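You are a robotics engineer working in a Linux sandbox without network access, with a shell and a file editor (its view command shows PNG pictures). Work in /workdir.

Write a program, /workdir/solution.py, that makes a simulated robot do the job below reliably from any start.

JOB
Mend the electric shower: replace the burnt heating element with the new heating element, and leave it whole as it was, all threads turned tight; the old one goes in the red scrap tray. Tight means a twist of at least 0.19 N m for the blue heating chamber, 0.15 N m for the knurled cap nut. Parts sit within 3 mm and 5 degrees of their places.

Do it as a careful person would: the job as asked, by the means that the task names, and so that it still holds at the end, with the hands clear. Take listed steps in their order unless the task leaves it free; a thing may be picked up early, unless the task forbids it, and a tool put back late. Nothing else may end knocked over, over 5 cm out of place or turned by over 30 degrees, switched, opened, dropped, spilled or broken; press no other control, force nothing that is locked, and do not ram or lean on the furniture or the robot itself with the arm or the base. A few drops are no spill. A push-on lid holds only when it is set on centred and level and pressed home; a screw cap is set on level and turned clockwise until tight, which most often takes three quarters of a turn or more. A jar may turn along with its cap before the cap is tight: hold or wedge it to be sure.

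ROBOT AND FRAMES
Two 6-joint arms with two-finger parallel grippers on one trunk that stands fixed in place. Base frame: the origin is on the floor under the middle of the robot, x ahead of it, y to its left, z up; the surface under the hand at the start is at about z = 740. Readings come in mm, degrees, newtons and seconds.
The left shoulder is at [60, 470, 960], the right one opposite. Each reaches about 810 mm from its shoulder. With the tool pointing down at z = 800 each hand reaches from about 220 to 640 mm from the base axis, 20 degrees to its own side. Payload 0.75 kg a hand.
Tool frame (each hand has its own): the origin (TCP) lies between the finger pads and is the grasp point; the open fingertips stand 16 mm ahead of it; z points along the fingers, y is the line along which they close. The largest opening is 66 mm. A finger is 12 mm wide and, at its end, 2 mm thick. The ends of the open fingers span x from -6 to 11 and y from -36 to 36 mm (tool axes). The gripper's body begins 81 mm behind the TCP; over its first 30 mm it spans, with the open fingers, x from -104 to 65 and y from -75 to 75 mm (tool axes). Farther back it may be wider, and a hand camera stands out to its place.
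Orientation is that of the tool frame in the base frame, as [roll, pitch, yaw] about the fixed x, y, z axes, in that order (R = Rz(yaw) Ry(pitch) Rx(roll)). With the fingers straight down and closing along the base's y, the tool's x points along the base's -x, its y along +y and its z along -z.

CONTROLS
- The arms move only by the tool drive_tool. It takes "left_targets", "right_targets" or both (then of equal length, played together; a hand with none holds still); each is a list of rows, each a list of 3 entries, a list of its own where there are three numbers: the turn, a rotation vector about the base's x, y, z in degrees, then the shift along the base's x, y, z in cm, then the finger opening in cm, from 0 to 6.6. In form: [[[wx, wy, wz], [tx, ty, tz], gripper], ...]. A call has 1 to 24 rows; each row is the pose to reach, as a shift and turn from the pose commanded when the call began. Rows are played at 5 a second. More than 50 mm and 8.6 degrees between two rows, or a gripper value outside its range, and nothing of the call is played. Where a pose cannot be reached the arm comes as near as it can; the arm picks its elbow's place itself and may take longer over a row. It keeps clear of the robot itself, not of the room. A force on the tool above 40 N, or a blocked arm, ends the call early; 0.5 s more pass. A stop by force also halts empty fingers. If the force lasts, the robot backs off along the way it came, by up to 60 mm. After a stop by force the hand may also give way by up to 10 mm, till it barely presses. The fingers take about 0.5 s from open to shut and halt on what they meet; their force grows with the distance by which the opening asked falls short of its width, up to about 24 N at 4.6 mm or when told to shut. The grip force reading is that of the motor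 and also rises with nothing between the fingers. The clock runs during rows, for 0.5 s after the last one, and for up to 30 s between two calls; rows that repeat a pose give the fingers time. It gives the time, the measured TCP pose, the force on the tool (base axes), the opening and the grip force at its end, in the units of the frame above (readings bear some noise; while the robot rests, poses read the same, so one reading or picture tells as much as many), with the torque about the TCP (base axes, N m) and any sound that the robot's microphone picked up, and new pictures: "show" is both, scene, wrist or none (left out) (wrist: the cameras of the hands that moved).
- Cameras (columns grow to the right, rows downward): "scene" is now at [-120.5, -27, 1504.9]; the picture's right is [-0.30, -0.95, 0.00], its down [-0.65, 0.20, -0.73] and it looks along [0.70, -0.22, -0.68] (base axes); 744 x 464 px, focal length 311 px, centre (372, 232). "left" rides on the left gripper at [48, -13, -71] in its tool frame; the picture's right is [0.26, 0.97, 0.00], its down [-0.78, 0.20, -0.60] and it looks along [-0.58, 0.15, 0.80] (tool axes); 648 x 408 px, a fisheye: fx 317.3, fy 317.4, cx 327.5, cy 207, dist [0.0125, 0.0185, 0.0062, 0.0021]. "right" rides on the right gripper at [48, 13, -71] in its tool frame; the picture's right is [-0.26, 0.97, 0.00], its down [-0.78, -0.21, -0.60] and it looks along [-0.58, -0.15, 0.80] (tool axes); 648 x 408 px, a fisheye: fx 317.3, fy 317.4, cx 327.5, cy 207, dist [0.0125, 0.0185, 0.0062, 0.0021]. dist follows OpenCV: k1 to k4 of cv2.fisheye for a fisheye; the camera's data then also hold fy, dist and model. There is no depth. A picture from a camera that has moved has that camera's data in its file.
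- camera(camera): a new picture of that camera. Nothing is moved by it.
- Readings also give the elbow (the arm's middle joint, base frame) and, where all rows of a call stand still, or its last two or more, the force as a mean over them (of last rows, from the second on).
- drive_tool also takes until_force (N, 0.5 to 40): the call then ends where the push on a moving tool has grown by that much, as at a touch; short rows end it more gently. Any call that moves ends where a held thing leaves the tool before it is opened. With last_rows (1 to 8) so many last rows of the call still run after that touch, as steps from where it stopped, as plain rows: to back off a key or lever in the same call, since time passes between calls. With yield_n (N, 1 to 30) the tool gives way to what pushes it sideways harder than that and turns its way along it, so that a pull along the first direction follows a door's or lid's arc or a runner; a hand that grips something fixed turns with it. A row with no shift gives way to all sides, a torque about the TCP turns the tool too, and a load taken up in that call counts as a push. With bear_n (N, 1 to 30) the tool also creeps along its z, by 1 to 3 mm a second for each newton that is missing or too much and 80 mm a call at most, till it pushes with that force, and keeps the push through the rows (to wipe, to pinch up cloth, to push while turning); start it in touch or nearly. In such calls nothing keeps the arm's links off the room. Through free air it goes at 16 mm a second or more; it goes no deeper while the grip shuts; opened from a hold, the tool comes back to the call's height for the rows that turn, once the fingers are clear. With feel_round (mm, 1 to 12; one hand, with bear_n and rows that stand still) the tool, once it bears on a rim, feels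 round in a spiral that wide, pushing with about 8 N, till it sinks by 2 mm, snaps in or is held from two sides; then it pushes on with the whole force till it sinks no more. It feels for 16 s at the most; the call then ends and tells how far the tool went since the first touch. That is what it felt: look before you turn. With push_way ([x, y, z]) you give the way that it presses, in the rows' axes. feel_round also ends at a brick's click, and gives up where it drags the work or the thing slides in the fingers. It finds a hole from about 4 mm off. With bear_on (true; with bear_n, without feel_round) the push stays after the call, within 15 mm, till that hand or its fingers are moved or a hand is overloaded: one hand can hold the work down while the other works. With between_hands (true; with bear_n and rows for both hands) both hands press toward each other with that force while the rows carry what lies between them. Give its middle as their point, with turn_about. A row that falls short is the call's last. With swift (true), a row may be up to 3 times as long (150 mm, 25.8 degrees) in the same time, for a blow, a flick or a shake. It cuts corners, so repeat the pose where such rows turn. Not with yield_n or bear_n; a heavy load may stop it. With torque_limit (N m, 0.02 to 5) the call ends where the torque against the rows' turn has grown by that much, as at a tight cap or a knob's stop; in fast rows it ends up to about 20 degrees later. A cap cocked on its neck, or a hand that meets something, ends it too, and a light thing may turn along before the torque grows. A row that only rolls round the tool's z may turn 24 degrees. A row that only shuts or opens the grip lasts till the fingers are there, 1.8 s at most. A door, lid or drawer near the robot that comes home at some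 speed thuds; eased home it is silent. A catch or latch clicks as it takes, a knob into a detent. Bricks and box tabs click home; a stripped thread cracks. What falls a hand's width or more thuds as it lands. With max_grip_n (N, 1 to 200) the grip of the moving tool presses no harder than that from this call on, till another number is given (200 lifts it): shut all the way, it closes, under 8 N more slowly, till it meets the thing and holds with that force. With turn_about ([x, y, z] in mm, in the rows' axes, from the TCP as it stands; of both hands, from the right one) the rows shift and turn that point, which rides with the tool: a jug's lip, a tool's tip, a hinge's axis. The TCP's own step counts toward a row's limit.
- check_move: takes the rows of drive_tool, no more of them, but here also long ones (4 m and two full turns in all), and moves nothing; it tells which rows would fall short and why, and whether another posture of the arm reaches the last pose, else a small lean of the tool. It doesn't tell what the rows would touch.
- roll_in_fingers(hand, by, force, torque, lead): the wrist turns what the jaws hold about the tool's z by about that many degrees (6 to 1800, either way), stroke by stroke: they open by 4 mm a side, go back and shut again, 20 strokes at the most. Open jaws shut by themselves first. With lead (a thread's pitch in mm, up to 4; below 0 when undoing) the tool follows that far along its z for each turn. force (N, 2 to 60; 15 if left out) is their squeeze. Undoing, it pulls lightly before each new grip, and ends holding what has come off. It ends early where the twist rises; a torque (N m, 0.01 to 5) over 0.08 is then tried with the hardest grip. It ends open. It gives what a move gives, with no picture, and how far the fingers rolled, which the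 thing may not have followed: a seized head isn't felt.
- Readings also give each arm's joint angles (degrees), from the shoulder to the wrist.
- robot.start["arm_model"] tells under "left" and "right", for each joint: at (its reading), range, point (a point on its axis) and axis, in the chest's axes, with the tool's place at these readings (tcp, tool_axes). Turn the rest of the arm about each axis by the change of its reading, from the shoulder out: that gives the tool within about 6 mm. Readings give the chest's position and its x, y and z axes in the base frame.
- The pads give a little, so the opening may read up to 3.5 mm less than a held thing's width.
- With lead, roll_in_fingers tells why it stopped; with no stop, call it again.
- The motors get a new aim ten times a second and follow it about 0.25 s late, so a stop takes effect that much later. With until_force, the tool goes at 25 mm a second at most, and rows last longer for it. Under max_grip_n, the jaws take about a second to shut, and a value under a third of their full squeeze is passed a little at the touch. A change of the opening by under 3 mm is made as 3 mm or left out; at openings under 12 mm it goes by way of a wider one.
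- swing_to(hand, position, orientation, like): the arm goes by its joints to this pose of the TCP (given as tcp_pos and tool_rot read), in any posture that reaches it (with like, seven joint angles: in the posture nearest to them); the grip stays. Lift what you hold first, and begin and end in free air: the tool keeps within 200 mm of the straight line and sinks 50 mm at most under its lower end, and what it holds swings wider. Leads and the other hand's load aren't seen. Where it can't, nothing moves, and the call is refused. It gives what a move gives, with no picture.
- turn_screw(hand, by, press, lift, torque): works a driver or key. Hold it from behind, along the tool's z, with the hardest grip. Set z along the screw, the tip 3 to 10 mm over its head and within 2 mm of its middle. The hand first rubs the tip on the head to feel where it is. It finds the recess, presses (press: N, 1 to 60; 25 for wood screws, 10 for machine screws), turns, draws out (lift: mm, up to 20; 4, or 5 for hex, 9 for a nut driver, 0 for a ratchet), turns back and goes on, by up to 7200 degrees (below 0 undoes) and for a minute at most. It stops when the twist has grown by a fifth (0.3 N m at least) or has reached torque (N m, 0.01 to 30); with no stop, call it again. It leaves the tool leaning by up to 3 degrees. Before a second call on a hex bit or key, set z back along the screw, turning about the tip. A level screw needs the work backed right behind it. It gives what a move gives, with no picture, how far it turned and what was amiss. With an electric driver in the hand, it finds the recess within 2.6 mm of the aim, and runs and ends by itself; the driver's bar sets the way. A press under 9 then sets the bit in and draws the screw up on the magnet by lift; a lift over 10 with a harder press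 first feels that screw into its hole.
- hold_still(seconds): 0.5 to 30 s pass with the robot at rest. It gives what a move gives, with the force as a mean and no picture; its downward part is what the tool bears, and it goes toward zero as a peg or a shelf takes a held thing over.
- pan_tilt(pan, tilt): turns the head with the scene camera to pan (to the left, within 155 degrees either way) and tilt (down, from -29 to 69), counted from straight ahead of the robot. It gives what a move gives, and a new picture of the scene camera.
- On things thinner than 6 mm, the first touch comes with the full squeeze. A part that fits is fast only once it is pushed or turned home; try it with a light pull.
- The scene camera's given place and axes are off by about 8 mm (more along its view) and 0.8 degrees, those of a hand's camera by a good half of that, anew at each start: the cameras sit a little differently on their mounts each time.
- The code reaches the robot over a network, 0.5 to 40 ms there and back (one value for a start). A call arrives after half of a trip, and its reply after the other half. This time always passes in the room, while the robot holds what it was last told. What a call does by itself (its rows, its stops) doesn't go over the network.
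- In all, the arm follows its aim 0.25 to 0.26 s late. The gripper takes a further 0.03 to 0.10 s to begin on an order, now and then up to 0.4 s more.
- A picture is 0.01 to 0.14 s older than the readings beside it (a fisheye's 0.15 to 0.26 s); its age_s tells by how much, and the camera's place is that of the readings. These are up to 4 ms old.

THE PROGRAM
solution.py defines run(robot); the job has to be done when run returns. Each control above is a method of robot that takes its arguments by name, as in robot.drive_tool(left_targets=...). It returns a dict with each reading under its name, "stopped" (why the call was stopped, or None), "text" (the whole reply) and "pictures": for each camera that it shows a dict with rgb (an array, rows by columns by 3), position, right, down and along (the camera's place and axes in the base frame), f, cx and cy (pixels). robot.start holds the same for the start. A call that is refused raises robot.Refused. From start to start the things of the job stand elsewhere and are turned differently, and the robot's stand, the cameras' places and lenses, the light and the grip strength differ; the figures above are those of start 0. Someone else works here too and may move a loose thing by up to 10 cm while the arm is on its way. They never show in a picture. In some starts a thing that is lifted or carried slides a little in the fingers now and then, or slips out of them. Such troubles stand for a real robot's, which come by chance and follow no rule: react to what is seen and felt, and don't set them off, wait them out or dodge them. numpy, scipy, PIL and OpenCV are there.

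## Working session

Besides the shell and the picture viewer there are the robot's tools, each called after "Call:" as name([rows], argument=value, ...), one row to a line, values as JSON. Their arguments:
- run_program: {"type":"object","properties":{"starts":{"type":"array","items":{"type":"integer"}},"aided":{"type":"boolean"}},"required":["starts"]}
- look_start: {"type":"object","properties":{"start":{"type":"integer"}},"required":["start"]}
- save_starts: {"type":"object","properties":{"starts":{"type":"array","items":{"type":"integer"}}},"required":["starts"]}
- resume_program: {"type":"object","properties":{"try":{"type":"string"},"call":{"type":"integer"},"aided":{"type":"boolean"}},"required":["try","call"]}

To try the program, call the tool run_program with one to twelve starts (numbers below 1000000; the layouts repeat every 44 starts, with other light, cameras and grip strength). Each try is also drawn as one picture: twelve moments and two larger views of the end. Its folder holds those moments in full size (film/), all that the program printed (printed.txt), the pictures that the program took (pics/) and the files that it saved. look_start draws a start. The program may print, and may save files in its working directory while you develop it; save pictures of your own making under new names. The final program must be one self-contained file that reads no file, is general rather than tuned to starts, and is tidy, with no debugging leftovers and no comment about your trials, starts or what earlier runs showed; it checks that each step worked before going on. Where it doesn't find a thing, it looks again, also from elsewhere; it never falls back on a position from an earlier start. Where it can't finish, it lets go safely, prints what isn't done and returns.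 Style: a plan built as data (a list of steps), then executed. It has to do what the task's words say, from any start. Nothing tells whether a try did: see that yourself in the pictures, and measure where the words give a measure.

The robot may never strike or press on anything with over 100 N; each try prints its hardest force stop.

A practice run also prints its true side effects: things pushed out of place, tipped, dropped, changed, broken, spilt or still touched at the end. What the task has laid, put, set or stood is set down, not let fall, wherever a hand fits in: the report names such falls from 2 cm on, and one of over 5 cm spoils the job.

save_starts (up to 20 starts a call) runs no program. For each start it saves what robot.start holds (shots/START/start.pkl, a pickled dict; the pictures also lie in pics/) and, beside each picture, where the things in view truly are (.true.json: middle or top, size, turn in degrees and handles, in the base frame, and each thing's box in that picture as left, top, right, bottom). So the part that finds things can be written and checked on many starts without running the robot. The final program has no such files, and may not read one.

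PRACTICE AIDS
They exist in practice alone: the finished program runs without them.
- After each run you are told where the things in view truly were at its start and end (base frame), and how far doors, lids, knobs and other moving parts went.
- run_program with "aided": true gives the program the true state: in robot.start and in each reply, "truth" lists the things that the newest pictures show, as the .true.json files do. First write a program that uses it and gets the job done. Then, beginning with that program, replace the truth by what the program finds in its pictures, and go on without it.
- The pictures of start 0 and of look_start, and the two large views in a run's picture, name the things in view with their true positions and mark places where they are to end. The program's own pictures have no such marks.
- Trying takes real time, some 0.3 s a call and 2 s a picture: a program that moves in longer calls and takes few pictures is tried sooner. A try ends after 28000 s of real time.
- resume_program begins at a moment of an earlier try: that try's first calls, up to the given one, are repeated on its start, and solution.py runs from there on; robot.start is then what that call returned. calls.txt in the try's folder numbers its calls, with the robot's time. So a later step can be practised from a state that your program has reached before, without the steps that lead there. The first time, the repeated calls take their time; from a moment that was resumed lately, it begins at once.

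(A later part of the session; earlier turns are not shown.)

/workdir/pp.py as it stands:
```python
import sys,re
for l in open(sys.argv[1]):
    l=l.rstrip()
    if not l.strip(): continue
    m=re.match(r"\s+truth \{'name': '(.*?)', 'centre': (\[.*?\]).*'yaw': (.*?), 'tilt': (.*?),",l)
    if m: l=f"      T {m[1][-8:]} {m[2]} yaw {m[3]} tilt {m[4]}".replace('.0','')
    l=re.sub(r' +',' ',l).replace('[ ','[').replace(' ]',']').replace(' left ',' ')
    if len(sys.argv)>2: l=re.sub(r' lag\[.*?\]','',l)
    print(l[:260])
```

```bash
cd /workdir; cat src/h_job.py src/dbg.py; cat tools.py; cat inj.py; cat lg.sh tr.sh
```

```text
# ---------------------------------------------------------------- the job

STROKE_END = 160.0
# Height over the plate's holes, roll, outward lean and sideways lean of the tool.
PLATE_VIEWS = ((95, 0, 0, 0), (80, -75, 0, 0), (80, 0, 0, 18), (80, 0, 15, 0), (80, 0, 0, -18), (80, 75, 0, 0),
               (70, 0, 0, 0), (120, 0, 25, 0), (120, 50, 0, 0), (120, -50, 0, 0))


class Job(Hands):
    """The steps of the repair. Each starts from whatever state the parts are in, so it can be repeated."""

    def __init__(self, robot):
        self.nut = Nut("cap nut", NUT, tone=(-0.1, 0, 0.05))
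        self.plate = Plate("spray plate", PLATE, tone=(0.3, 0.45, 0.55))
        self.chamber = Chamber("heating chamber", CHAMBER, tone=(-0.3, 0.15, 0.45))
        self.burnt = Element("burnt element", ELEMENT, tone=(-0.5, -0.45, -0.4))
        self.new = Element("new element", ELEMENT, tone=(0.25, 0.35, 0.35))
        super().__init__(robot, [self.burnt, self.new, self.chamber, self.plate, self.nut])

    # ---- getting to know the bench

    def place_shower(self, pose):
        self.base.pose = self.socket.pose = pose
        for part in (self.burnt, self.chamber, self.plate, self.nut):
            part.pose, part.fitted = self.seat_of(part), True

    def find_the_shower(self):
        self.clear_hands()
        for pan, tilt in ((8, 54), (30, 56), (-15, 50)):
            view = self.scene(self.robot.pan_tilt(pan=pan, tilt=tilt))
            pose = find_shower(view)
            if pose is not None:
                self.place_shower(pose)
                self.tray.pose = find_tray(view)
                self.bench.read(view)
                return
        raise Trouble("the shower is not in sight")

    def plate_view(self, arm, holes, height, roll, lean, side):
        """Tool pose for a look at the plate; from afar it leans more, rolled round so that its camera looks down."""
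        for extra in (0, 15, 30, 42):
            rolled = np.copysign(150 - 0.6 * abs(roll), roll + side) if extra > 15 else roll
            tool = arm.facing(holes[:3, 3] + height * UP, rolled, lean + extra)
            tool[:3, :3] = turn(side * level(heading(tool[:3, 3] - arm.shoulder))) @ tool[:3, :3]
            if norm(gap(tool, arm.within_reach(tool))[:2]) < 95:
                break
        return arm.within_reach(tool)

    def calibrate_on_plate(self, arm):
        """Look at the plate from several sides and fit the errors of an arm to that; gives the plate's pose or None."""
        plate, sightings = self.plate, []
        holes = plate.pose @ plate.holes
        for attitude in PLATE_VIEWS:
            tool = self.plate_view(arm, holes, *attitude)
            if len(sightings) < 7 and self.rate(arm, tool, OPEN, back=0 * UP) < np.inf:
                self.reach_out(arm, tool)
                view = arm.look()
                pose = plate.sight([view], [holes @ inv(plate.holes)], 24 if sightings else 36, None)[0]
                if pose is not None:
                    sightings.append((view, inv(view.pose) @ pose @ plate.holes))
                if pose is not None and len(sightings) == 1:
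                    holes = frame(rot_z(heading(pose[:, 0])), np.r_[(pose @ plate.holes)[:2, 3], holes[2, 3]])
        return calibrate(arm, sightings, holes) @ inv(plate.holes) if len(sightings) >= 4 else None

    def measure_the_shower(self):
        """The plate's holes place the shower exactly and calibrate the left arm."""
        pose = self.calibrate_on_plate(self.left)
        if pose is None:
            raise Trouble("the spray plate cannot be made out")
        self.plate.yaw, shift = heading(pose[:, 0]), (pose[:3, 3] - self.base.pose[:3, 3]) * [1, 1, 0]
        print("shower at", desc(pose), "shift", shift)  # DEBUG
        self.scene_shift += shift
        self.place_shower(shifted(self.base.pose, shift))
        self.survey()

    def match_the_right_arm(self):
        """Where the right hand can see the plate too, calibrate it so that it agrees with the left."""
        pose = self.calibrate_on_plate(self.right)
        if pose is not None:
            self.right.stand = self.plate.pose @ inv(pose)
            print("right stand", desc(self.right.stand), gap(pose, self.plate.pose))  # DEBUG

    # ---- taking apart

    def set_aside(self, part, may_wait=False):
        """Get a part, from the shower or wherever it is, to stand where the left hand can take it from above."""
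        left, right = self.arms
        from_above = self.cheapest_grip(left, part, part.grips()[::2])
        for _ in range(7):
            if part.pose is None:
                self.find(part)
            if part.fitted and part.pitch:
                self.unscrew(part)
                self.set_down(Route(0, left, (), True, later=from_above), part.opening)
                continue
            if part.pose[2, 2] > 0.99 and not self.over_shower(part, part.pose) and from_above(part.pose) < np.inf:
                return
            raising, flat = part.raising_grips(), part.flat_grips()
            to_raise, to_shift = (self.cheapest_grip(left, part, grips)
                                  for grips in (raising, sorted(flat, key=lambda grip: grip.cost)[:2]))
            routes = [Route(0, left, raising, True, later=from_above),
                      Route(25, left, flat, False, later=to_raise),
                      Route(30, right, [] if part.lying else raising, True, later=from_above),
                      Route(45, right, flat, False, later=lambda pose: min(to_raise(pose), 25 + to_shift(pose)))]
            if not self.transfer(part, routes):
                if may_wait:
                    return
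                if not part.fitted:
                    part.lose()
                raise Trouble(f"no hand can get at the {part.name}")
        raise Trouble(f"the {part.name} will not stand")

    def regrip(self, part, angle):
        """Open, wind the wrist to an angle, and take the part on its thread again."""
        arm = self.left
        tool = arm.wound(carry(part.pose, [0, 0, part.grip]), angle)
        arm.grip(part.opening)
        if norm(gap(arm.pose, tool)[:3]) > 12:
            self.reach_out(arm, raised(tool, HOVER))
            arm.settle(arm.within_reach(raised(tool, HOVER)), 1.5, 4)
            self.come_down(arm, tool, 1.8, 2.2)
        else:
            arm.roll(angle)
            self.check(arm)
            arm.settle(tool, 1.8, 2.2)
        self.shut_on(arm, part, part.width)

    def comes_off(self, part):
        """A light pull on the part that the left hand grips on its thread."""
        arm = self.left
        start = arm.pose
        arm.follow(arm.line(raised(start, 11), 4), free=False)
        rise = arm.pose[2, 3] - start[2, 3]
        st(arm, f"   pulled {rise:.1f}")  # DEBUG
        if arm.width < 6:
            arm.load = None
            part.lose(self.seat_of(part))
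            raise Trouble(f"the {part.name} slipped from the fingers")
        if rise > 3.5 and rise + arm.force[2] > -2:
            return True
        arm.relax()
        return False

    def unscrew(self, part):
        """Turn a part off its thread and lift it clear."""
        arm, rise = self.left, part.pitch * 2 * STROKE_END / 360
        for _ in range(part.turns + 5):
            self.regrip(part, -STROKE_END)
            hold = inv(arm.pose) @ part.pose
            arm.roll(STROKE_END, sink=-rise)
            self.check(arm)
            part.pose = raised(part.pose, min(rise, self.seat_of(part)[2, 3] + part.pitch * part.turns - part.pose[2, 3]))
            if self.comes_off(part):
                part.pose = arm.pose @ hold
                self.take_hold(arm, part)
                self.lift(arm)
                return
        raise Trouble(f"the {part.name} does not come off")

    def note_the_socket(self):
        """The burnt element shows how the pins stand."""
        arm, part, yaws = self.left, self.burnt, []
        for roll in (0, 80, -80):
            self.reach_out(arm, arm.facing(part.pose[:3, 3] + 85 * UP, roll))
            pose = part.sight_at_rest(arm.look(), [part.swung(yaw) for yaw in range(0, 180, 6)], 1.5, 0.3)
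            yaws += [] if pose is None else [heading(pose[:, 0])]
            for yaw in yaws[:-1]:
                if abs(wrap(yaws[-1] - yaw, 180)) < 6:
                    part.yaw = self.new.yaw = yaw + wrap(yaws[-1] - yaw, 180) / 2
                    part.pose = self.seat_of(part)
                    return
        raise Trouble("the burnt element cannot be made out")

    def in_tray(self, part):
        return self.tray.pose is not None and distance_to(TRAY_HOLLOW, carry(inv(self.tray.pose), part.middle())) < -3

    def scrap(self, part):
        """Put a part in the tray, and see that it lies there."""
        left, right = self.arms
        for _ in range(5):
            if part.pose is None:
                self.find(part)
            if self.in_tray(part):
                part.lose()
                view = self.look_for(part, np.r_[part.last_seen[:2], BENCH + TRAY_FLOOR], 18)
                if view is None:
                    raise Trouble(f"the {part.name} is not where it was put")
                if not self.place_tray(view):
                    self.survey()
                if self.in_tray(part):
                    return
            if self.tray.pose is None:
                self.survey()
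            if self.tray.pose is None:
                raise Trouble("the tray is not in sight")
            grips, standing = (part.flat_grips(), False) if part.lying else (part.grips((0, 15, 30, 45, 55)), True)
            routes = [Route(0, left, grips, standing, True),
                      Route(60, right, [] if part.fitted else grips, standing, True),
                      Route(120, left, grips, standing, later=self.cheapest_grip(right, part, grips[:48:5]))]
            if not self.transfer(part, routes):
                raise Trouble(f"no hand gets the {part.name} to the tray")
        raise Trouble(f"the {part.name} does not stay in the tray")

    # ---- putting together

    def aligned(self, part, seat, hold):
        """Tool pose that has a part, held so, on a seat; for a thread, upright and wound back."""
        if not part.pitch:
            return seat @ inv(hold)
        tool = self.left.wound(seat[:3, 3], STROKE_END)
        return shifted(tool, seat[:3, 3] - (tool @ hold)[:3, 3])

    def fetch(self, part):
        """Take up a part and bring it over its seat; gives the seat, turned as suits the hand."""
        arm, options = self.left, [(np.inf, None, None)]
        self.set_aside(part)
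        for grip, yaw in product(part.grips(), (0, 180) if part is self.new else (0,)):
            seat = self.seat_of(part) @ frame(rot_z(yaw))
            tool = self.aligned(part, seat, inv(grip.tool))
            cost = self.rate_grip(arm, part, part.pose, grip) + self.rate(arm, tool, grip.opening, [part], 0 * UP)
            if cost < np.inf:
                options.append((cost + abs(arm.solve(tool)[5] - arm.solve(part.pose @ grip.tool)[5]) / 25, grip, seat))
        _, grip, seat = cheapest(options)
        if grip is None:
            raise Trouble(f"the {part.name} cannot be brought to the shower")
        self.pick_up(arm, part, grip)
        self.reach_out(arm, raised(self.aligned(part, seat, part.hold), self.above_shower() - seat[2, 3]))
        return seat

    def set_on(self, part):
        """Fetch a part and lower it onto its seat, or the start of its thread; the hand keeps hold of it."""
        arm, seat, threaded = self.left, self.fetch(part), part.pitch * part.turns

        def is_on():
            return (arm.pose @ part.hold)[2, 3] < seat[2, 3] + threaded + 3.5 and arm.width > 6

        for _ in range(3):
            if not self.measure_hold(arm) or part.pitch and slope(part.hold) > 4:
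                raise Trouble(f"the {part.name} lies askew in the fingers")
            tool = self.aligned(part, seat, part.hold)
            arm.settle(arm.within_reach(raised(tool, arm.pose[2, 3] - tool[2, 3])), 1.5, 4, 3)
            self.move(arm, raised(tool, part.meets + 9), step=5, until_force=10)
            arm.settle(raised(tool, part.meets + 3.5), 0.6, 2.2)
            st(arm, f"   over {tool[:3, 3]}")  # DEBUG
            arm.lower(raised(tool, threaded), part.meets - threaded, 6)
            st(arm, f"   on {tool[2, 3] + threaded:.1f}")  # DEBUG
            if not is_on():
                self.measure_hold(arm)
            if not is_on():
                arm.play([arm.command] * 3, bear_n=8, feel_round=3)
                st(arm, f"   felt")  # DEBUG
            if is_on():
                return
            self.move(arm, raised(tool, part.meets + 16), step=6)
        raise Trouble(f"the {part.name} does not go on")

    def leave(self, part):
        """Let go of a part that is home and rise clear; if it does not sit right, take it off again."""
        arm, seat = self.left, self.seat_of(part)
        self.let_go(arm, part, part.opening, seat)
        part.fitted = True
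        self.move(arm, arm.wound(seat[:3, 3] + (part.grip + HOVER + 5) * UP, arm.joints[5]), step=12)

        def sits_right():
            return pose is not None and np.abs(pose[:3, 3] - seat[:3, 3]).max() < 2.5 and slope(pose) < 3.5

        view = arm.look()
        pose = part.sight([view], [seat], 0, [2, 2, 3, 2, 2, 4])[0]
        print("   seated?", None if pose is None else gap(seat, pose))  # DEBUG
        if not sits_right():
            views = self.second_view(part, part.middle(), view)
            pose = part.sight(views, [seat, raised(seat, 5)], 6, [2, 2, 3, 4, 4, 4])[0]
            print("   seated??", None if pose is None else gap(seat, pose))  # DEBUG
        if pose is not None and not sits_right():
            part.pose = pose
            self.set_aside(part)
            raise Trouble(f"the {part.name} did not sit right")

    def plug_in(self, part):
        arm = self.left
        arm.snapped = False
        self.set_on(part)
        arm.bear(24)
        if not arm.snapped:
            arm.bear(32)
        st(arm, f"   pressed {arm.snapped}")  # DEBUG
        self.leave(part)

    def lay_on(self, part):
        self.set_on(part)
        self.leave(part)

    def tighten(self, part):
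        """Turn on in small steps till the twist is there; tells whether it came before the wrist's end."""
        arm = self.left
        for _ in range(20):
            if arm.joints[5] < 3 - STROKE_END:
                break
            arm.roll(arm.command[5] - 2.5)
            st(arm, f"   tighten {arm.joints[5]:.1f}")  # DEBUG
            if arm.torque[2] > part.tight:
                return True
        return False

    def screw_on(self, part):
        """Screw a part on, briskly while its thread is known to have turns to go, and tighten it."""
        arm, seat = self.left, self.seat_of(part)
        if part.pose is None:
            self.find(part)
        if part.fitted:
            height, brisk = part.pose[2, 3] - seat[2, 3], 0
            self.regrip(part, STROKE_END)
            self.take_hold(arm, part)
        else:
            height, brisk = part.pitch * part.turns, part.turns * 360 - 50
            self.set_on(part)
        arm.bear(5)
        for stroke in range(part.turns + 6):
            if stroke:
                self.regrip(part, STROKE_END)
            start = arm.joints[5]
            for end, step in ((np.clip(start - brisk, -STROKE_END, start), 22), (-STROKE_END, 8), (-STROKE_END, 8)):
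                if arm.joints[5] - end > 5 and not (arm.stopped and arm.joints[5] < start - 1):
                    arm.roll(end, step, part.pitch * (arm.joints[5] - end) / 360, torque_limit=0.15)
            st(arm, f"   stroke to {arm.joints[5]:.1f}")  # DEBUG
            tight = bool(arm.stopped) and self.tighten(part)
            if tight:
                print("   turns left", (brisk + 50 - start + arm.joints[5]) / 360)  # DEBUG
                self.leave(part)
                return
            height, brisk = height - part.pitch * (start - arm.joints[5]) / 360, brisk - (start - arm.joints[5])
            if not stroke and self.comes_off(part):
                raise Trouble(f"the {part.name} did not catch its thread")
            arm.load, part.pose, part.fitted = None, raised(seat, max(0, height)), True
        self.set_aside(part)
        raise Trouble(f"the {part.name} does not come tight")

    def clear_hands(self):
        for arm in self.arms:
            self.park(arm)


def attempt(job, title, step, details):
    """Try a step a few times, with the hands freed after each failure; tells whether it worked."""
    for _ in range(5):
        try:
            step(*details)
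            return True
        except (Trouble, job.robot.Refused) as trouble:
            print(f"trouble ({title}): {trouble}")
            job.recover()
    return False


def run(robot):
    robot = Proxy(robot)  # DEBUG
    job = Job(robot)
    plan = [
        ("find the shower", job.find_the_shower, ()),
        ("measure the shower", job.measure_the_shower, ()),
        ("match the right arm to the left", job.match_the_right_arm, ()),
        ("stand the new element ready", job.set_aside, (job.new, True)),
        ("take off the cap nut", job.set_aside, (job.nut,)),
        ("take off the spray plate", job.set_aside, (job.plate,)),
        ("take off the heating chamber", job.set_aside, (job.chamber,)),
        ("see how the burnt element sits", job.note_the_socket, ()),
        ("put the burnt element in the scrap tray", job.scrap, (job.burnt,)),
        ("plug in the new element", job.plug_in, (job.new,)),
        ("screw on the heating chamber", job.screw_on, (job.chamber,)),
        ("set on the spray plate", job.lay_on, (job.plate,)),
        ("screw on the cap nut", job.screw_on, (job.nut,)),
        ("take the hands clear", job.clear_hands, ()),
    ]
    first = resume(job, robot)  # DEBUG
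    for number, (title, step, details) in enumerate(plan):
        if number < first: continue  # DEBUG
        if checkpoint(job, robot, number, title): return  # DEBUG
        if not attempt(job, title, step, details):
            print("not done:", "; ".join(title for title, _, _ in plan[number:]))
            attempt(job, *plan[-1])
            return
        print("done:", title)
    print(SPENT)  # DEBUG
import pickle, time, os
SPENT = {}
import builtins
def print(*a, file=None, **k):
    if file is not None: return builtins.print(*a, file=file, **k)
    s = ' '.join(str(x) for x in a)
    if OFFLINE or s.startswith(('trouble', 'not done')): builtins.print(s[:230 if OFFLINE else 110])
    if not OFFLINE: builtins.print(s, file=open('log.txt', 'a'))
OFFLINE = False
np.set_printoptions(precision=2, suppress=True, linewidth=220)
KEPT = [0]
TAG = ['']
RESUME = None
def keep(view, arm=None):
    KEPT[0] += 1
    d = dict(view.__dict__); d.pop('arm', None)
    if arm is not None:
        d.update(hand=arm.hand, offsets=arm.offsets, mount=arm.mount, given_mount=arm.given_mount, truth=arm.reply.get('truth'), t=arm.reply['t'], hold=None if arm.load is None else arm.load.hold)
    print(f'   [v{KEPT[0]:03d}]')
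    pickle.dump(d, open(f'v{KEPT[0]:03d}_{TAG[0]}.pkl', 'wb'))
def desc(T): return '-' if T is None else f"p{T[:3,3]} z{T[:3,2]} yaw{heading(T[:,0]):.1f}"
def st(a, tag=''):
    r = a.reply; P = a.pose
    print(f"{tag} t={r['t']} {a.hand} p{P[:3,3]} tilt{P[:2,2]*57.3} F{a.force} T{a.torque} w{a.width}", (r['stopped'] or '')[:60])
    tru(r)
def extra(r):
    skip = ('t:', 'left_', 'right_', 'chest', 'head pan', 'left joints', 'right joints', 'stops so far')
    return ' | '.join(l for l in r['text'].split('\n') if not l.startswith(skip))
LAST = {}
def tru(r):
    for t in r.get('truth') or []:
        if any(n in t['name'] for n in ('nut', 'plate', 'chamber', 'element', 'tray')):
            s = f"{t.get('centre')} yaw {t.get('yaw')} tilt {t.get('tilt')}"
            if LAST.get(t['name']) != s: LAST[t['name']] = s; print('      T', t['name'], s)
def trace(a, n, options):
    r = a.reply; P = a.pose; e = extra(r)
    with open('trace.txt', 'a') as f:
        print(f"#{a.robot.n} t={r['t']} {a.hand[0]} n{n} {options or ''} p{P[:3,3]} z{P[:3,2]} j{np.round(a.joints,1)} lag{a.joints-a.command} F{a.force} T{a.torque} w{a.width} {e}", file=f)
    if e and 'as much as was asked' not in e and 'amount asked' not in e or 'ound' in e.replace('round',''): print('   NOTE', r['t'], e[:250])
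class Proxy:
    """Counts calls so that a try can be resumed."""
    def __init__(s, robot): s.robot, s.n, s.start, s.Refused = robot, 0, robot.start, robot.Refused
    def __getattr__(s, name):
        f = getattr(s.robot, name)
        def g(**k):
            t0 = time.time(); r = f(**k); s.n += 1; s.t = r.get('t')
            e = SPENT.setdefault(name, [0, 0.0]); e[0] += 1; e[1] += round(time.time() - t0, 2)
            return r
        return g
def dump_state(job):
    plain = lambda o, skip: {k: v for k, v in o.__dict__.items() if k not in skip}
    return dict(arms={a.hand: plain(a, ('robot', 'load', 'reply')) for a in job.arms},
                things={t.name: {k: v for k, v in t.__dict__.items() if k in ('pose', 'fitted', 'hold', 'last_seen', 'yaw')} for t in job.bench.things},
                bench=plain(job.bench, ('things', 'tones', 'view', 'first_view')), shift=job.scene_shift,
                views=[v and plain(v, ('tones',)) for v in (job.bench.first_view, job.bench.view)])
def put_state(job, d):
    for a in job.arms: a.__dict__.update(d['arms'][a.hand])
    for t in job.bench.things: t.__dict__.update(d['things'][t.name])
    job.bench.__dict__.update(d['bench']); job.scene_shift = d['shift']
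    def mk(x):
        if x is None: return None
        v = View.__new__(View); v.__dict__.update(x); return v
    job.bench.first_view, job.bench.view = map(mk, d['views'])
def checkpoint(job, robot, number, title):
    TAG[0] = f's{number:02d}'
    pickle.dump(dict(dump_state(job), n=robot.n, kept=KEPT[0], number=number), open(f'state_{number:02d}.pkl', 'wb'))
    print(f'=== {number} {title}: call {robot.n} t={robot.__dict__.get("t")} cpu={time.process_time():.0f}')
    return number >= STOP
STOP = 99
def resume(job, robot):
    if RESUME is None: return 0
    d = pickle.load(open(RESUME, 'rb')); put_state(job, d); robot.n = d['n']; KEPT[0] = d['kept']
    return d['number']
import sys,glob,os,importlib.util
src=''.join(open(f).read() for f in sorted(glob.glob('/workdir/src/[a-z]_*.py')))+open('/workdir/src/dbg.py').read()
exec(src); OFFLINE=True
def lv(f):
    d=pickle.load(open(f,'rb')); v=View.__new__(View); v.__dict__.update(d); v.file=f
    if 'tool' not in d: v.tool=forward(v.hand,v.joints+v.offsets)
    return v
def lvs(pat): return [lv(f) for f in sorted(glob.glob(pat))]
def circ(r,z,n=120):
    a=np.arange(n)*2*np.pi/n; return np.c_[r*np.cos(a),r*np.sin(a),np.full(n,float(z))]
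def rzmap(items,rs,zs,n=120):
    """items: (view, pose of the axis frame)"""
    M=np.zeros((len(zs),len(rs)));W=M.copy()
    a=np.arange(n)*2*np.pi/n
    for v,P in items:
        g=cv2.GaussianBlur(np.log(v.rgb.astype(np.float32)+20),(0,0),0.7)
        X=np.stack([rs[None,:,None]*np.cos(a)+0*zs[:,None,None],rs[None,:,None]*np.sin(a)+0*zs[:,None,None],zs[:,None,None]+0*rs[None,:,None]+0*a],-1)
        uv=v.pixels(carry(P,X)); t=np.roll(uv,-1,2)-np.roll(uv,1,2); nn=np.stack([t[...,1],-t[...,0]],-1); nn/=norm(nn,axis=-1,keepdims=True)+1e-9
        d=sample(g,uv+nn*0.7)-sample(g,uv-nn*0.7); d=ndimage.uniform_filter1d(d,7,axis=2,mode='wrap')
        ok=v.shows(uv); M+=(np.minimum(np.abs(d).max(-1),0.06)*ok).sum(2); W+=ok.sum(2)
    return M/np.maximum(W,1)
def showrz(M,rs,zs,out='m.png',k=3):
    im=cv2.applyColorMap(np.uint8(255*np.clip((M-np.percentile(M,20))/(M.max()-np.percentile(M,20)),0,1))[::-1],cv2.COLORMAP_TURBO); im=cv2.resize(im,None,fx=k,fy=k,interpolation=0)
    for r in np.arange(np.ceil(rs[0]/5)*5,rs[-1],5): x=int((r-rs[0])/(rs[1]-rs[0])*k); cv2.putText(im,str(int(r)),(x-6,12),0,0.4,(255,255,255)); cv2.line(im,(x,14),(x,20),(255,255,255))
    for z in np.arange(np.ceil(zs[0]/5)*5,zs[-1],5): y=int((zs[-1]-z)/(zs[1]-zs[0])*k); cv2.putText(im,str(int(z)),(8,y+4),0,0.4,(255,255,255)); cv2.line(im,(0,y),(6,y),(255,255,255))
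    cv2.imwrite(out,im)
    mx=(M==ndimage.maximum_filter(M,9)); pk=sorted([(M[i,j],rs[j],zs[i]) for i,j in zip(*np.nonzero(mx))],reverse=True)[:16]
    print(' '.join(f'(r{r:.1f} z{z:.1f} {m:.3f})' for m,r,z in pk))
def draw(v,sets=(),k=1.0,crop=None,flip=True,label=None):
    im=v.rgb[:,:,::-1].copy(); o=np.zeros(2)
    if crop is not None:
        c,h=crop; x0=int(np.clip(c[0]-h,0,im.shape[1]-2*h)); y0=int(np.clip(c[1]-h,0,im.shape[0]-2*h)); im=im[y0:y0+2*h,x0:x0+2*h]; o=np.array([x0,y0])
    im=cv2.resize(im,None,fx=k,fy=k,interpolation=cv2.INTER_CUBIC if k>=1 else cv2.INTER_AREA)
    for i,X in enumerate(sets):
        X=np.asarray(X); uv=v.pixels(X) if X.shape[-1]==3 else X
        for p in (uv.reshape(-1,2)-o+0.5)*k-0.5:
            if np.abs(p).max()<1e4: cv2.circle(im,(int(round(p[0]*16)),int(round(p[1]*16))),14,[(0,255,0),(0,0,255),(255,0,255),(255,255,0),(0,255,255)][i%5],-1,cv2.LINE_AA,4)
    if flip and v.dist is not None: im=im[::-1,::-1].copy()
    cv2.putText(im,label or os.path.basename(getattr(v,'file','    '))[:-4],(4,14),0,0.5,(0,255,255),1)
    return im
def grid(ims,cols=2,out='m.png'):
    H=max(i.shape[0] for i in ims);W=max(i.shape[1] for i in ims)
    ims=[cv2.copyMakeBorder(i,0,H-i.shape[0],0,W-i.shape[1],0) for i in ims]
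    while len(ims)%cols: ims.append(ims[0]*0)
    cv2.imwrite(out,np.vstack([np.hstack(ims[i:i+cols]) for i in range(0,len(ims),cols)]))
if __name__=='__main__':
    grid([draw(lv(f),k=float(sys.argv[2])) for f in sys.argv[3:]],int(sys.argv[1]))
def start(s): return pickle.load(open(f'/workdir/shots/{s}/start.pkl','rb'))
def truth(s):
    import json
    T={}
    for c in ('scene','left','right'):
        for t in json.load(open(f'/workdir/shots/{s}/pics/000_{c}.true.json'))['things']: T[t['name']]=t
    return T
def planpic(v,z=740,x=(150,800),y=(-450,600),res=1.5):
    X=np.stack(np.meshgrid(np.arange(x[1],x[0],-res),np.arange(y[1],y[0],-res),[z],indexing='ij'),-1)[:,:,0]
    uv=v.pixels(X); im=sample(v.rgb,uv)*v.shows(uv)[...,None]; im=im[:,:,::-1].astype(np.uint8).copy()
    for gx in range(200,x[1],100): cv2.putText(im,str(gx),(0,int((x[1]-gx)/res)),0,0.4,(0,255,255))
    for gy in range(-400,y[1],100):
        cv2.putText(im,str(gy),(int((y[1]-gy)/res),10),0,0.4,(0,255,255))
        for gx in range(200,x[1],100): cv2.circle(im,(int((y[1]-gy)/res),int((x[1]-gx)/res)),1,(0,255,255),-1)
    return im

def fitdraw(v,shape,pose,k=2.5,h=70,label=None):
    p,w=outline(shape,v,pose); return draw(v,[carry(pose,p)],k=k,crop=(v.pixels(carry(pose,[0,0,shape[-1][3]/2])),h),label=label)

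class NoRobot:
    def __init__(s, st): s.start = st
def loadjob(f, s=0):
    job = Job(NoRobot(start(s))); put_state(job, pickle.load(open(f, 'rb'))); return job

# injected slips (practice only)
_follow = Arm.follow
INJ = dict(left=2, rng=None)
def follow(self, path, free=True, **options):
    if INJ['rng'] is None: INJ['rng'] = np.random.default_rng(int(abs(sum(self.robot.start['left_tcp_pos'])) * 10))
    rng = INJ['rng']
    if self.load and INJ['left'] and self.width > 6 and len(path) >= 3 and self.load.name in NAMES and rng.random() < CHANCE:
        INJ['left'] -= 1
        k = rng.integers(1, len(path) + 1)
        _follow(self, path[:k], free, **options)
        print('trouble INJECT', self.load.name, ((self.pose @ self.load.hold)[:3, 3] - JOB[0].base.pose[:3, 3]).round())
        self.play([self.command] * 4, min(self.width + 7, OPEN)); self.play([self.command] * 4); self.play([self.command] * 3, 0)
        return
    _follow(self, path, free, **options)
Arm.follow = follow
JOB = []
_init = Job.__init__
def init(self, robot): _init(self, robot); JOB.append(self)
Job.__init__ = init
NAMES = ('cap nut', 'spray plate', 'heating chamber', 'burnt element', 'new element'); CHANCE = 0.09
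#!/bin/bash
f=runs/$1/log.txt; [ -f $f ] || f=runs/$1/printed.txt
grep -v "NOTE.*the hardest at [0-9]* N$" $f | python3 pp.py /dev/stdin | sed -n "/=== ${2:-0} /,/=== ${3:-99} /p" | grep -v '^ \[v' | cut -c1-${4:-210}
#!/bin/bash
# tr.sh run from to [width]
awk -v a=$2 -v b=$3 '{t=substr($2,3)+0; if(t>=a&&t<=b)print}' runs/$1/trace.txt | sed -E "s/  */ /g; s/\[ /[/g; s/ \]/]/g; s/stops so far: [0-9]+, the hardest at [0-9]+ N( \| )?//; s/\((left|right) hand\): the //" | cut -c1-${4:-235}
```

```bash
cd /workdir; ls runs | tail -8; ./lg.sh 021_start6 0 5 | head -80
```

```text
020_start3
020_start4
020_start7
020_start8
021_start0
021_start13
021_start6
021_start9
=== 0 find the shower: call 0 t=None cpu=0
shower [(0.63, array([279.78, 268.1]), 0.71), (0.31, array([502.05, 104.54]), 0.12), (0.52, array([492.6 , 421.91]), 0.09)]
tray 0.87 [424. 104.] 85.0
done: find the shower
=== 1 measure the shower: call 3 t=4.4 cpu=2
 sight spray plate p[265.18 252.79 816.72] z[0.01 0.03 1.] yaw-14.0
 sight spray plate p[261.89 255.76 816.22] z[0.01 0.03 1.] yaw-13.9
 sight spray plate p[263.36 256.92 813.91] z[0.02 0.02 1.] yaw-13.9
 sight spray plate p[266.3 254.5 817.4] z[0.01 0.03 1.] yaw-13.7
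 sight spray plate p[266.29 252.52 818.74] z[0. 0.03 1.] yaw-13.5
 sight spray plate p[267.29 256.18 816.19] z[0.01 0.02 1.] yaw-13.8
 sight spray plate p[264.8 254.51 816.25] z[0.01 0.03 1.] yaw-13.8
cal [-0. 0.02 -0.02 -1.84 0.57 0.22 1.67 2.12 -4.57 0.15 0.17 -0.01 3.51 11.27 -0.49] [0.6 0.73 0.51 0.81 0.43 0.5] 7
shower at p[268.88 264.8 821.] z[0. 0. 1.] yaw-14.5 shift [-10.89 -3.3 0.]
tray 0.87 [414. 102.] 85.0
done: measure the shower
=== 2 match the right arm to the left: call 31 t=None cpu=3
done: match the right arm to the left
=== 3 stand the new element ready: call 31 t=None cpu=3
tray 0.87 [414. 102.] 85.0
patches [(array([288., 52.]), -0.13, array([-0.13, -0.14, -0.13])), (array([540., 218.]), 0.18, array([-0.01, -0.01, 0.03])), (array([364., 442.]), 0.24, array([-0.05, -0.05, -0.01]))]
 sight new element [(0.72, 0.02), (0.68, 0.02), (0.53, -0.11), (0.5, -0.11), (0.46, 0.02)] p[293.48 64.54 748.91] z[-0.71 -0.7 0.02] yaw-45.6
 choose new element 56.0 ('left', 25, 'p[275.98 47.4 756.73] z[-0. 0. -1.] yaw-135.6', 36.0)
 sight new element [(0.7, 0.02), (0.7, 0.02), (0.68, 0.02)] p[293.05 64.36 749.64] z[-0.71 -0.7 0.02] yaw-45.4
 gripped t=62.4 p[274.58 48.6 756.17] tilt[-0.34 -0.12] F[1.1 -2.9 1.2] T[0.01 0.01 0.] w16.6
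 T grey spray plate [269.0, 262.0, 840.0] yaw -45.0 tilt 0
 T new heating element [274.0, 47.0, 749.0] yaw -46.0 tilt 89
 T knurled cap nut [269.0, 262.0, 868.0] yaw -45.0 tilt 0
 T red scrap tray [402.0, 97.0, 752.0] yaw -3.0 tilt 0
 sight new element [(0.47, 0.05)] p[342.47 -46.08 775.18] z[0.49 0.87 0.05] yaw150.7
 hold changed by [-0.61 -1.96 -1.01 1.52 -0.79 0.62]
 set down [355.59 -20.92 756.22] True t=77.2 p[355.45 -19.96 756.4] tilt[-0.63 -1.25] F[-1.6 4.4 6.7] T[0.17 0.07 -0.04] w16.6
 T new heating element [351.0, -27.0, 750.0] yaw 149.0 tilt 91
 choose new element 24.3 ('left', 0, 'p[364.56 -4.51 757.32] z[-0.33 -0.57 -0.75] yaw60.0', 38.0)
 sight new element [(0.63, 0.02), (0.52, 0.02), (0.37, 0.02)] p[341.75 -43.99 748.89] z[0.49 0.87 0.02] yaw150.5
 gripped t=92.2 p[366.2 -7.04 758.96] tilt[-18.3 -33.2] F[-0.7 0.7 -0.3] T[0. -0.01 0.04] w16.6
 T new heating element [352.0, -30.0, 750.0] yaw 150.0 tilt 91
 sight new element [(0.7, 1.0)] p[318.27 135.21 772.36] z[-0.01 0.02 1.] yaw-179.8
 hold changed by [0.37 -0.36 0.13 -0.65 -0.6 0.34]
 set down [318.04 129.65 784.16] True t=104.4 p[317.93 129.48 784.51] tilt[0.09 42.46] F[-3.8 4.5 8.] T[0.08 -0.02 0.02] w16.6
 T new heating element [316.0, 134.0, 763.0] yaw 170.0 tilt 2
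done: stand the new element ready
=== 4 take off the cap nut: call 77 t=107.4 cpu=10
 pulled 3.3 t=129.2 p[267.85 266.27 879.36] tilt[-0.49 0.66] F[8. -8.1 -29.6] T[-0.11 -0.17 0.] w33.8
 T new heating element [316.0, 133.0, 763.0] yaw 170.0 tilt 0
 T knurled cap nut [269.0, 262.0, 869.0] yaw -80.0 tilt 0
 NOTE 141.7 stopped in row 4 (left hand): the force on the tool passed its limit at 46 N (the readings are from after the stop); the commanded pose is now the measured one
 pulled 0.6 t=141.7 p[268.44 265.71 880.67] tilt[-0.23 0.29] F[3.5 -1.2 -1.4] T[0.04 0.02 0.] w34.7 stopped in row 4 (left hand): the force on the tool passed i
 T knurled cap nut [269.0, 262.0, 870.0] yaw -118.0 tilt 0
 NOTE 154.5 stopped in row 4 (left hand): the force on the tool passed its limit at 51 N (the readings are from after the stop); the commanded pose is now the measured one
 pulled 0.3 t=154.5 p[268.58 265.13 881.9] tilt[0.25 -0.09] F[2.8 -1.5 -2.2] T[0. 0.07 -0.02] w34.8 stopped in row 4 (left hand): the force on the tool passed i
 T knurled cap nut [269.0, 262.0, 872.0] yaw -160.0 tilt 0
 NOTE 167.8 stopped in row 4 (left hand): the force on the tool passed its limit at 42 N (the readings are from after the stop); the commanded pose is now the measured one
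 pulled 0.7 t=167.8 p[268.52 264.68 883.22] tilt[0.38 0.11] F[2.6 -1.8 -2.3] T[-0.04 0.17 -0.06] w33.8 stopped in row 4 (left hand): the force on the tool passed i
 T knurled cap nut [269.0, 262.0, 873.0] yaw 160.0 tilt 0
 NOTE 181.5 stopped in row 4 (left hand): the force on the tool passed its limit at 45 N (the readings are from after the stop); the commanded pose is now the measured one
 pulled 0.8 t=181.5 p[268.28 266.01 884.47] tilt[0.11 0.03] F[2.9 -1.7 -5.] T[0.02 0.06 0.01] w34.7 stopped in row 4 (left hand): the force on the tool passed i
 T knurled cap nut [269.0, 262.0, 874.0] yaw 121.0 tilt 0
 NOTE 194.9 stopped in row 4 (left hand): the force on the tool passed its limit at 44 N (the readings are from after the stop); the commanded pose is now the measured one
 pulled 4.2 t=194.9 p[267.89 267. 888.78] tilt[-0.12 0.47] F[-1.6 3.4 5.] T[0.06 0.18 -0.01] w34.7 stopped in row 4 (left hand): the force on the tool passed i
 T knurled cap nut [269.0, 262.0, 876.0] yaw 78.0 tilt 0
 NOTE 196.3 stopped in row 6 (left hand): the held thing the tool; the commanded pose is now the measured one
trouble (take off the cap nut): the cap nut slipped from the fingers
tray 0.87 [414. 102.] 85.0
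patches [(array([644., -376.]), 1.45, array([-0.14, -0.23, -0.35])), (array([644., -378.]), 1.47, array([-0.14, -0.23, -0.35])), (array([528., 660.]), 1.48, array([-0.04, -0.15, -0.36]))]
 sight cap nut [(0.39, 0.03), (0.34, 0.03), (0.31, 1.0), (0.29, -0.0), (0.27, -0.02)] p[653.22 -402.32 758.28] z[0.71 0.71 0.03] yaw45.1
 sight cap nut [(0.4, 0.18), (0.4, -0.18), (0.33, 0.08), (0.29, 0.08), (0.27, -0.08)] p[664.67 -397.9 751.32] z[-0.71 -0.68 0.18] yaw-134.2
 sight cap nut [(0.67, 0.17), (0.67, 0.16), (0.22, 0.0), (0.17, 1.0), (0.17, -0.01)] p[662.97 -396.02 754.71] z[-0.72 -0.68 0.17] yaw-136.3
 choose cap nut inf None
trouble (take off the cap nut): no hand can get at the cap nut
tray 0.87 [414. 102.] 85.0
patches [(array([644., -378.]), 0.1, array([-0.15, -0.25, -0.37])), (array([644., -380.]), 0.11, array([-0.15, -0.25, -0.37])), (array([642., -380.]), 0.13, array([-0.15, -0.25, -0.37]))]
 sight cap nut [(0.45, 0.08), (0.36, -0.04), (0.27, -0.04), (0.24, 1.0), (0.13, 0.01)] p[657.26 -399.73 755.07] z[0.77 0.64 0.08] yaw39.6
 sight cap nut [(0.47, 0.17), (0.44, 0.17), (0.43, 0.18), (0.42, -0.18), (0.41, -0.17)] p[664.55 -397.45 753.61] z[-0.72 -0.68 0.17] yaw-140.4
 sight cap nut [(0.64, 0.01), (0.6, -0.01), (0.57, 0.01), (0.57, -0.02), (0.25, 1.0)] p[659.03 -398.19 755.1] z[0.73 0.69 0.01] yaw42.7
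 choose cap nut inf None
trouble (take off the cap nut): no hand can get at the cap nut
tray 0.87 [414. 102.] 85.0
patches [(array([860., -596.]), 1.28, array([-0.64, -0.7 , -0.79])), (array([860., -598.]), 1.29, array([-0.64, -0.7 , -0.79])), (array([858., -594.]), 1.3, array([-0.64, -0.7 , -0.79]))]
 sight cap nut [(0.48, -0.04), (0.45, 0.01), (0.45, -0.04), (0.36, 0.02), (0.3, 1.0)] p[836.28 -551.91 759.77] z[-0.7 -0.71 -0.04] yaw46.1
```

```bash
cd /workdir; ./lg.sh 021_start13 0 99 | grep -v "pulled\|  T " | head -120
```

```text
=== 0 find the shower: call 0 t=None cpu=0
shower [(0.86, array([379.46, -2.74]), 0.78), (0.38, array([306.39, 705.22]), 0.23), (0.24, array([458.33, 709.88]), 0.23)]
tray 0.83 [332. -176.] 115.0
done: find the shower
=== 1 measure the shower: call 3 t=7.3 cpu=2
 sight spray plate p[376.23 2.8 818.92] z[-0.04 -0.02 1.] yaw-2.6
 sight spray plate p[369.09 -5.42 819.11] z[-0.03 -0.02 1.] yaw-2.7
 sight spray plate p[369.43 -5.43 817.98] z[-0.04 -0.02 1.] yaw-3.1
 sight spray plate p[369.29 -4.94 818.7] z[-0.04 -0.02 1.] yaw-2.6
 sight spray plate p[374.8 -14.08 819.25] z[-0.03 -0.01 1.] yaw-2.7
 sight spray plate p[368.69 -5.33 819.09] z[-0.04 -0.02 1.] yaw-2.7
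 sight spray plate p[371.61 -4.72 817.5] z[-0.05 -0.02 1.] yaw-3.0
cal [0. -0.13 0.04 2.32 0.51 1.96 -5.07 6.89 -0.62 0.1 -0.19 -0.11 -8.8 -12.94 1.96] [0.37 0.52 0.71 1.63 0.94 0.71] 7
shower at p[366.42 -10.58 821.] z[0. 0. 1.] yaw-0.7 shift [-13.04 -7.83 0.]
tray 0.83 [306. -184.] 110.0
done: measure the shower
=== 2 match the right arm to the left: call 33 t=None cpu=3
 sight spray plate p[371.93 -2.76 820.09] z[0.02 -0.02 1.] yaw-0.9
 sight spray plate p[370.91 -2.11 819.72] z[0.02 -0.02 1.] yaw-0.9
 sight spray plate p[373.31 -3.25 821.43] z[0.02 -0.02 1.] yaw-1.2
 sight spray plate p[372.01 -4.2 819.89] z[0.02 -0.02 1.] yaw-1.2
 sight spray plate p[371.68 -4.13 817.82] z[0.02 -0.02 1.] yaw-0.7
 sight spray plate p[373.47 -2.8 819.99] z[0.01 -0.02 1.] yaw-0.9
 sight spray plate p[372.17 -3.7 819.63] z[0.02 -0.02 1.] yaw-0.9
cal right [0. -0.02 -0.3 -1.53 0.88 -0.16 -1.01 0.44 0.64 -0.02 -0.09 -0.01 5.02 -5.93 0.11] [0.54 0.9 1.15 0.65 1.11 0.2] 7
right stand p[-10.98 -2.13 0.] z[0. 0. 1.] yaw0.1 [-10.96 -1.36 0. 0. 0. 0.12]
done: match the right arm to the left
=== 3 stand the new element ready: call 56 t=None cpu=4
tray 0.83 [306. -184.] 110.0
patches [(array([262., 46.]), -0.03, array([0.01, 0.01, 0.05])), (array([498., 176.]), 0.03, array([-0.05, -0.03, 0.01])), (array([556., -216.]), 0.17, array([-0.03, -0.02, 0.02]))]
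 sight new element [(0.85, 0.02), (0.84, 0.02), (0.49, 0.02), (0.46, -0.11), (0.45, -0.11)] p[262.61 62.76 747.93] z[-0.36 -0.93 0.02] yaw-21.3
 choose new element inf None
done: stand the new element ready
=== 4 take off the cap nut: call 62 t=None cpu=6
 T grey spray plate [375.0, -5.0, 840.0] yaw -90.0 tilt 0
 T new heating element [262.0, 45.0, 749.0] yaw -21.0 tilt 89
 T knurled cap nut [375.0, -5.0, 869.0] yaw -129.0 tilt 0
 T red scrap tray [316.0, -173.0, 752.0] yaw -156.0 tilt 0
 T knurled cap nut [375.0, -5.0, 871.0] yaw -170.0 tilt 0
 T knurled cap nut [375.0, -5.0, 872.0] yaw 148.0 tilt 0
 T knurled cap nut [375.0, -5.0, 873.0] yaw 107.0 tilt 0
 T knurled cap nut [375.0, -5.0, 874.0] yaw 63.0 tilt 0
 T knurled cap nut [375.0, -5.0, 876.0] yaw 28.0 tilt 0
 T knurled cap nut [376.0, -6.0, 891.0] yaw -12.0 tilt 0
 sight cap nut [(0.91, 1.0)] p[372.1 138.1 773.14] z[-0. -0.01 1.] yaw-80.3
 hold changed by [0.23 0.41 0.12 0.62 -0.41 -0.]
 set down [372.04 138.11 760.04] True t=189.0 p[373.44 137.78 759.82] tilt[-0.24 -0.63] F[-2.7 1.9 5.4] T[0.07 0.09 0.02] w34.9
 T knurled cap nut [379.0, 143.0, 750.0] yaw -53.0 tilt 0
done: take off the cap nut
=== 5 take off the spray plate: call 120 t=192.1 cpu=6
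 choose spray plate 29.8 ('left', 0, 'p[366.42 -10.58 863.] z[0. 0. -1.] yaw119.3', 62)
 sight spray plate p[366.41 -10.6 821.04] z[0. 0. 1.] yaw-0.7
 gripped t=204.6 p[365.92 -10.73 861.71] tilt[0.09 0.01] F[0.6 -2.5 0.8] T[-0.01 0.11 0.] w43.2
 T grey spray plate [375.0, -6.0, 840.0] yaw -90.0 tilt 0
 T blue heating chamber [375.0, -5.0, 828.0] yaw -90.0 tilt 0
 sight spray plate p[337.4 226.79 773.16] z[-0.01 -0. 1.] yaw-0.3
 hold changed by [0.29 -0.38 0.12 0.09 -0.08 -0.11]
 set down [335.71 228.54 780.56] True t=217.1 p[335.26 228.4 780.13] tilt[-0.11 0.1] F[-3.9 1.7 12.4] T[-0.01 0.23 -0.04] w43.2
 T grey spray plate [340.0, 233.0, 758.0] yaw -89.0 tilt 0
done: take off the spray plate
=== 6 take off the heating chamber: call 138 t=220.1 cpu=7
 T grey spray plate [341.0, 233.0, 758.0] yaw -89.0 tilt 0
 T blue heating chamber [375.0, -5.0, 831.0] yaw -130.0 tilt 0
 T blue heating chamber [375.0, -5.0, 833.0] yaw -175.0 tilt 0
 T blue heating chamber [375.0, -6.0, 845.0] yaw 145.0 tilt 4
 sight heating chamber [(0.56, 1.0)] p[300.77 119.4 772.4] z[-0.01 0.03 1.] yaw139.7
 hold changed by [0.61 -1.87 -0.6 -2.41 -0.54 -0.03]
 set down [300.11 119.97 789.1] True t=278.3 p[300.66 118.51 787.78] tilt[-0.22 2.28] F[-2.2 4.2 13.3] T[0.01 0.26 -0.07] w53.8
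 T blue heating chamber [307.0, 124.0, 780.0] yaw -34.0 tilt 0
 T burnt heating element [375.0, -5.0, 811.0] yaw -90.0 tilt 0
done: take off the heating chamber
=== 7 see how the burnt element sits: call 171 t=281.6 cpu=7
 sight burnt element [(0.79, 1.0), (0.77, 1.0), (0.77, 1.0), (0.76, 1.0)] p[366.58 -10.74 787.27] z[-0. 0. 1.] yaw89.1
 sight burnt element [(0.8, 1.0), (0.79, 1.0), (0.79, 1.0), (0.58, 1.0)] p[366.49 -10.56 787.48] z[-0. 0. 1.] yaw89.0
done: see how the burnt element sits
=== 8 put the burnt element in the scrap tray: call 180 t=None cpu=8
 choose burnt element 24.2 ('left', 0, 'p[367.33 -10.59 831.92] z[0.5 -0.01 -0.87] yaw179.1', 37)
 sight burnt element [(0.76, 1.0), (0.75, 1.0), (0.73, 1.0)] p[367.26 -10.66 787.29] z[-0.01 0. 1.] yaw89.2
 gripped t=301.8 p[368.52 -10.58 832.53] tilt[28.75 -0.58] F[1.4 -1.6 0.1] T[0.06 -0.02 0.02] w16.3
 T blue heating chamber [306.0, 125.0, 780.0] yaw -34.0 tilt 0
 NOTE 303.5 heard: pop
 tray rim 0.88 p[309.11 -189.49 737.8] z[0. -0. 1.] yaw112.7 0.8333333333333334
 sight burnt element [(0.73, 1.0)] p[305.48 -174.51 774.48] z[0.01 -0.01 1.] yaw20.5
 hold changed by [-0.01 -0.31 0.12 0.66 0.79 0.13]
 set down [303.21 -176.19 789.14] True t=315.0 p[303.94 -177.56 788.57] tilt[10.39 -28.11] F[0. 0.1 6.7] T[0.16 0.05 -0.01] w16.3
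 T burnt heating element [314.0, -170.0, 767.0] yaw -159.0 tilt 2
 sight burnt element [(0.82, 1.0), (0.82, 1.0), (0.81, 1.0), (0.79, 1.0), (0.5, -0.11)] p[303.06 -176.19 743.44] z[0. 0.01 1.] yaw20.2
 tray rim 0.95 p[306.24 -179.42 737.22] z[-0. -0. 1.] yaw112.9 0.8333333333333334
done: put the burnt element in the scrap tray
=== 9 plug in the new element: call 206 t=None cpu=9
 choose new element inf None
trouble (plug in the new element): no hand can get at the new element
tray 0.75 [320. -184.] 115.0
patches [(array([508., -32.]), 0.87, array([-0.2 , -0.21, -0.18])), (array([496., 24.]), 1.02, array([-0.26, -0.29, -0.26]))]
 sight new element [(0.29, 1.0), (0.28, 1.0), (0.27, -0.11), (0.26, -0.11), (0.26, 1.0)] p[474.01 -29.35 738.96] z[0. 0.01 1.] yaw-0.3
 sight new element [(0.42, 0.78), (0.4, 1.0), (0.4, 0.74), (0.39, 1.0), (0.38, 0.71)] p[510.27 -5.2 743.87] z[-0.63 -0.02 0.78] yaw-95.9
 sight new element [(0.3, 0.02), (0.27, 0.02), (0.26, 0.02), (0.26, -0.11), (0.26, -0.11)] p[448.72 3.36 748.24] z[0.94 0.35 0.02] yaw110.7
 sight new element [(0.44, 0.56), (0.43, 0.54), (0.42, 0.87), (0.41, 0.35), (0.41, 0.83)] p[489.92 -7.52 756.75] z[0.82 0.11 0.56] yaw95.8
 sight new element [(0.32, 0.44), (0.32, 0.93), (0.3, 0.75), (0.29, 0.39), (0.28, 0.89)] p[395.19 2. 799.61] z[0.83 0.34 0.44] yaw112.0
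 sight new element [(0.81, 0.02), (0.79, 0.02), (0.56, 0.02), (0.46, -0.11), (0.45, -0.12)] p[262.39 62.56 748.47] z[-0.36 -0.93 0.02] yaw-21.4
 choose new element inf None
trouble (plug in the new element): no hand can get at the new element
tray 0.75 [318. -182.] 115.0
patches [(array([258., 126.]), 0.23, array([-0.23, -0.06, 0.15])), (array([258., 128.]), 0.23, array([-0.23, -0.06, 0.15])), (array([500., -32.]), 0.87, array([-0.2 , -0.22, -0.19]))]
 sight new element [(0.31, -0.11), (0.25, -0.11), (0.22, 0.02), (0.21, 0.02), (0.21, 1.0)] p[220.29 93.42 755.94] z[0.71 0.69 -0.11] yaw-134.8
 sight new element [(0.32, 0.99), (0.3, 1.0), (0.29, 0.89), (0.28, 1.0), (0.28, -0.12)] p[219.35 92.62 729.6] z[0.06 0.08 0.99] yaw42.9
 sight new element [(0.31, -0.11), (0.27, 1.0), (0.25, 1.0), (0.23, 1.0), (0.22, -0.11)] p[222.97 95.51 755.24] z[0.71 0.7 -0.11] yaw-136.0
 sight new element [(0.33, 0.99), (0.29, 0.87), (0.28, 0.01), (0.28, 0.99), (0.28, 0.74)] p[218.78 91.54 727.14] z[0.06 0.08 0.99] yaw44.0
 sight new element [(0.31, -0.11), (0.25, 1.0), (0.24, -0.11), (0.23, 1.0), (0.22, -0.11)] p[498.98 -44.35 755.88] z[0.12 0.99 -0.11] yaw-96.6
 sight new element [(0.44, -0.03), (0.39, 0.48), (0.38, 0.11), (0.38, -0.06), (0.38, 0.94)] p[500.32 26.72 762.24] z[0.15 -0.99 -0.03] yaw19.4
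 sight new element [(0.35, 0.54), (0.32, 0.76), (0.27, 0.41), (0.26, 0.88), (0.24, -0.05)] p[385.38 5.42 807.75] z[0.63 0.55 0.54] yaw41.3
 sight new element [(0.86, 0.02), (0.86, 0.02), (0.51, -0.11), (0.46, 1.0), (0.44, 0.02)] p[262.54 62.72 748.28] z[-0.37 -0.93 0.02] yaw-21.5
 choose new element inf None
trouble (plug in the new element): no hand can get at the new element
tray 0.74 [318. -182.] 115.0
patches [(array([258., 126.]), 0.23, array([-0.23, -0.06, 0.15])), (array([258., 128.]), 0.23, array([-0.23, -0.06, 0.15])), (array([500., -32.]), 0.89, array([-0.21, -0.23, -0.2]))]
 sight new element [(0.31, -0.11), (0.24, 1.0), (0.23, 0.02), (0.22, 0.02), (0.21, 1.0)] p[220.15 93.26 755.96] z[0.72 0.69 -0.11] yaw-135.4
 sight new element [(0.34, 0.99), (0.3, 1.0), (0.3, 1.0), (0.29, 0.66), (0.28, 0.89)] p[218.62 92.12 727.33] z[0.08 0.09 0.99] yaw41.8
 sight new element [(0.32, -0.11), (0.24, 0.02), (0.23, 1.0), (0.23, 1.0), (0.22, 1.0)] p[220.48 93.18 756.03] z[0.72 0.69 -0.11] yaw-136.2
 sight new element [(0.34, 0.99), (0.28, 0.99), (0.28, 0.91), (0.28, 0.6), (0.27, 1.0)] p[218.31 91.12 728.52] z[0.08 0.1 0.99] yaw43.0
```

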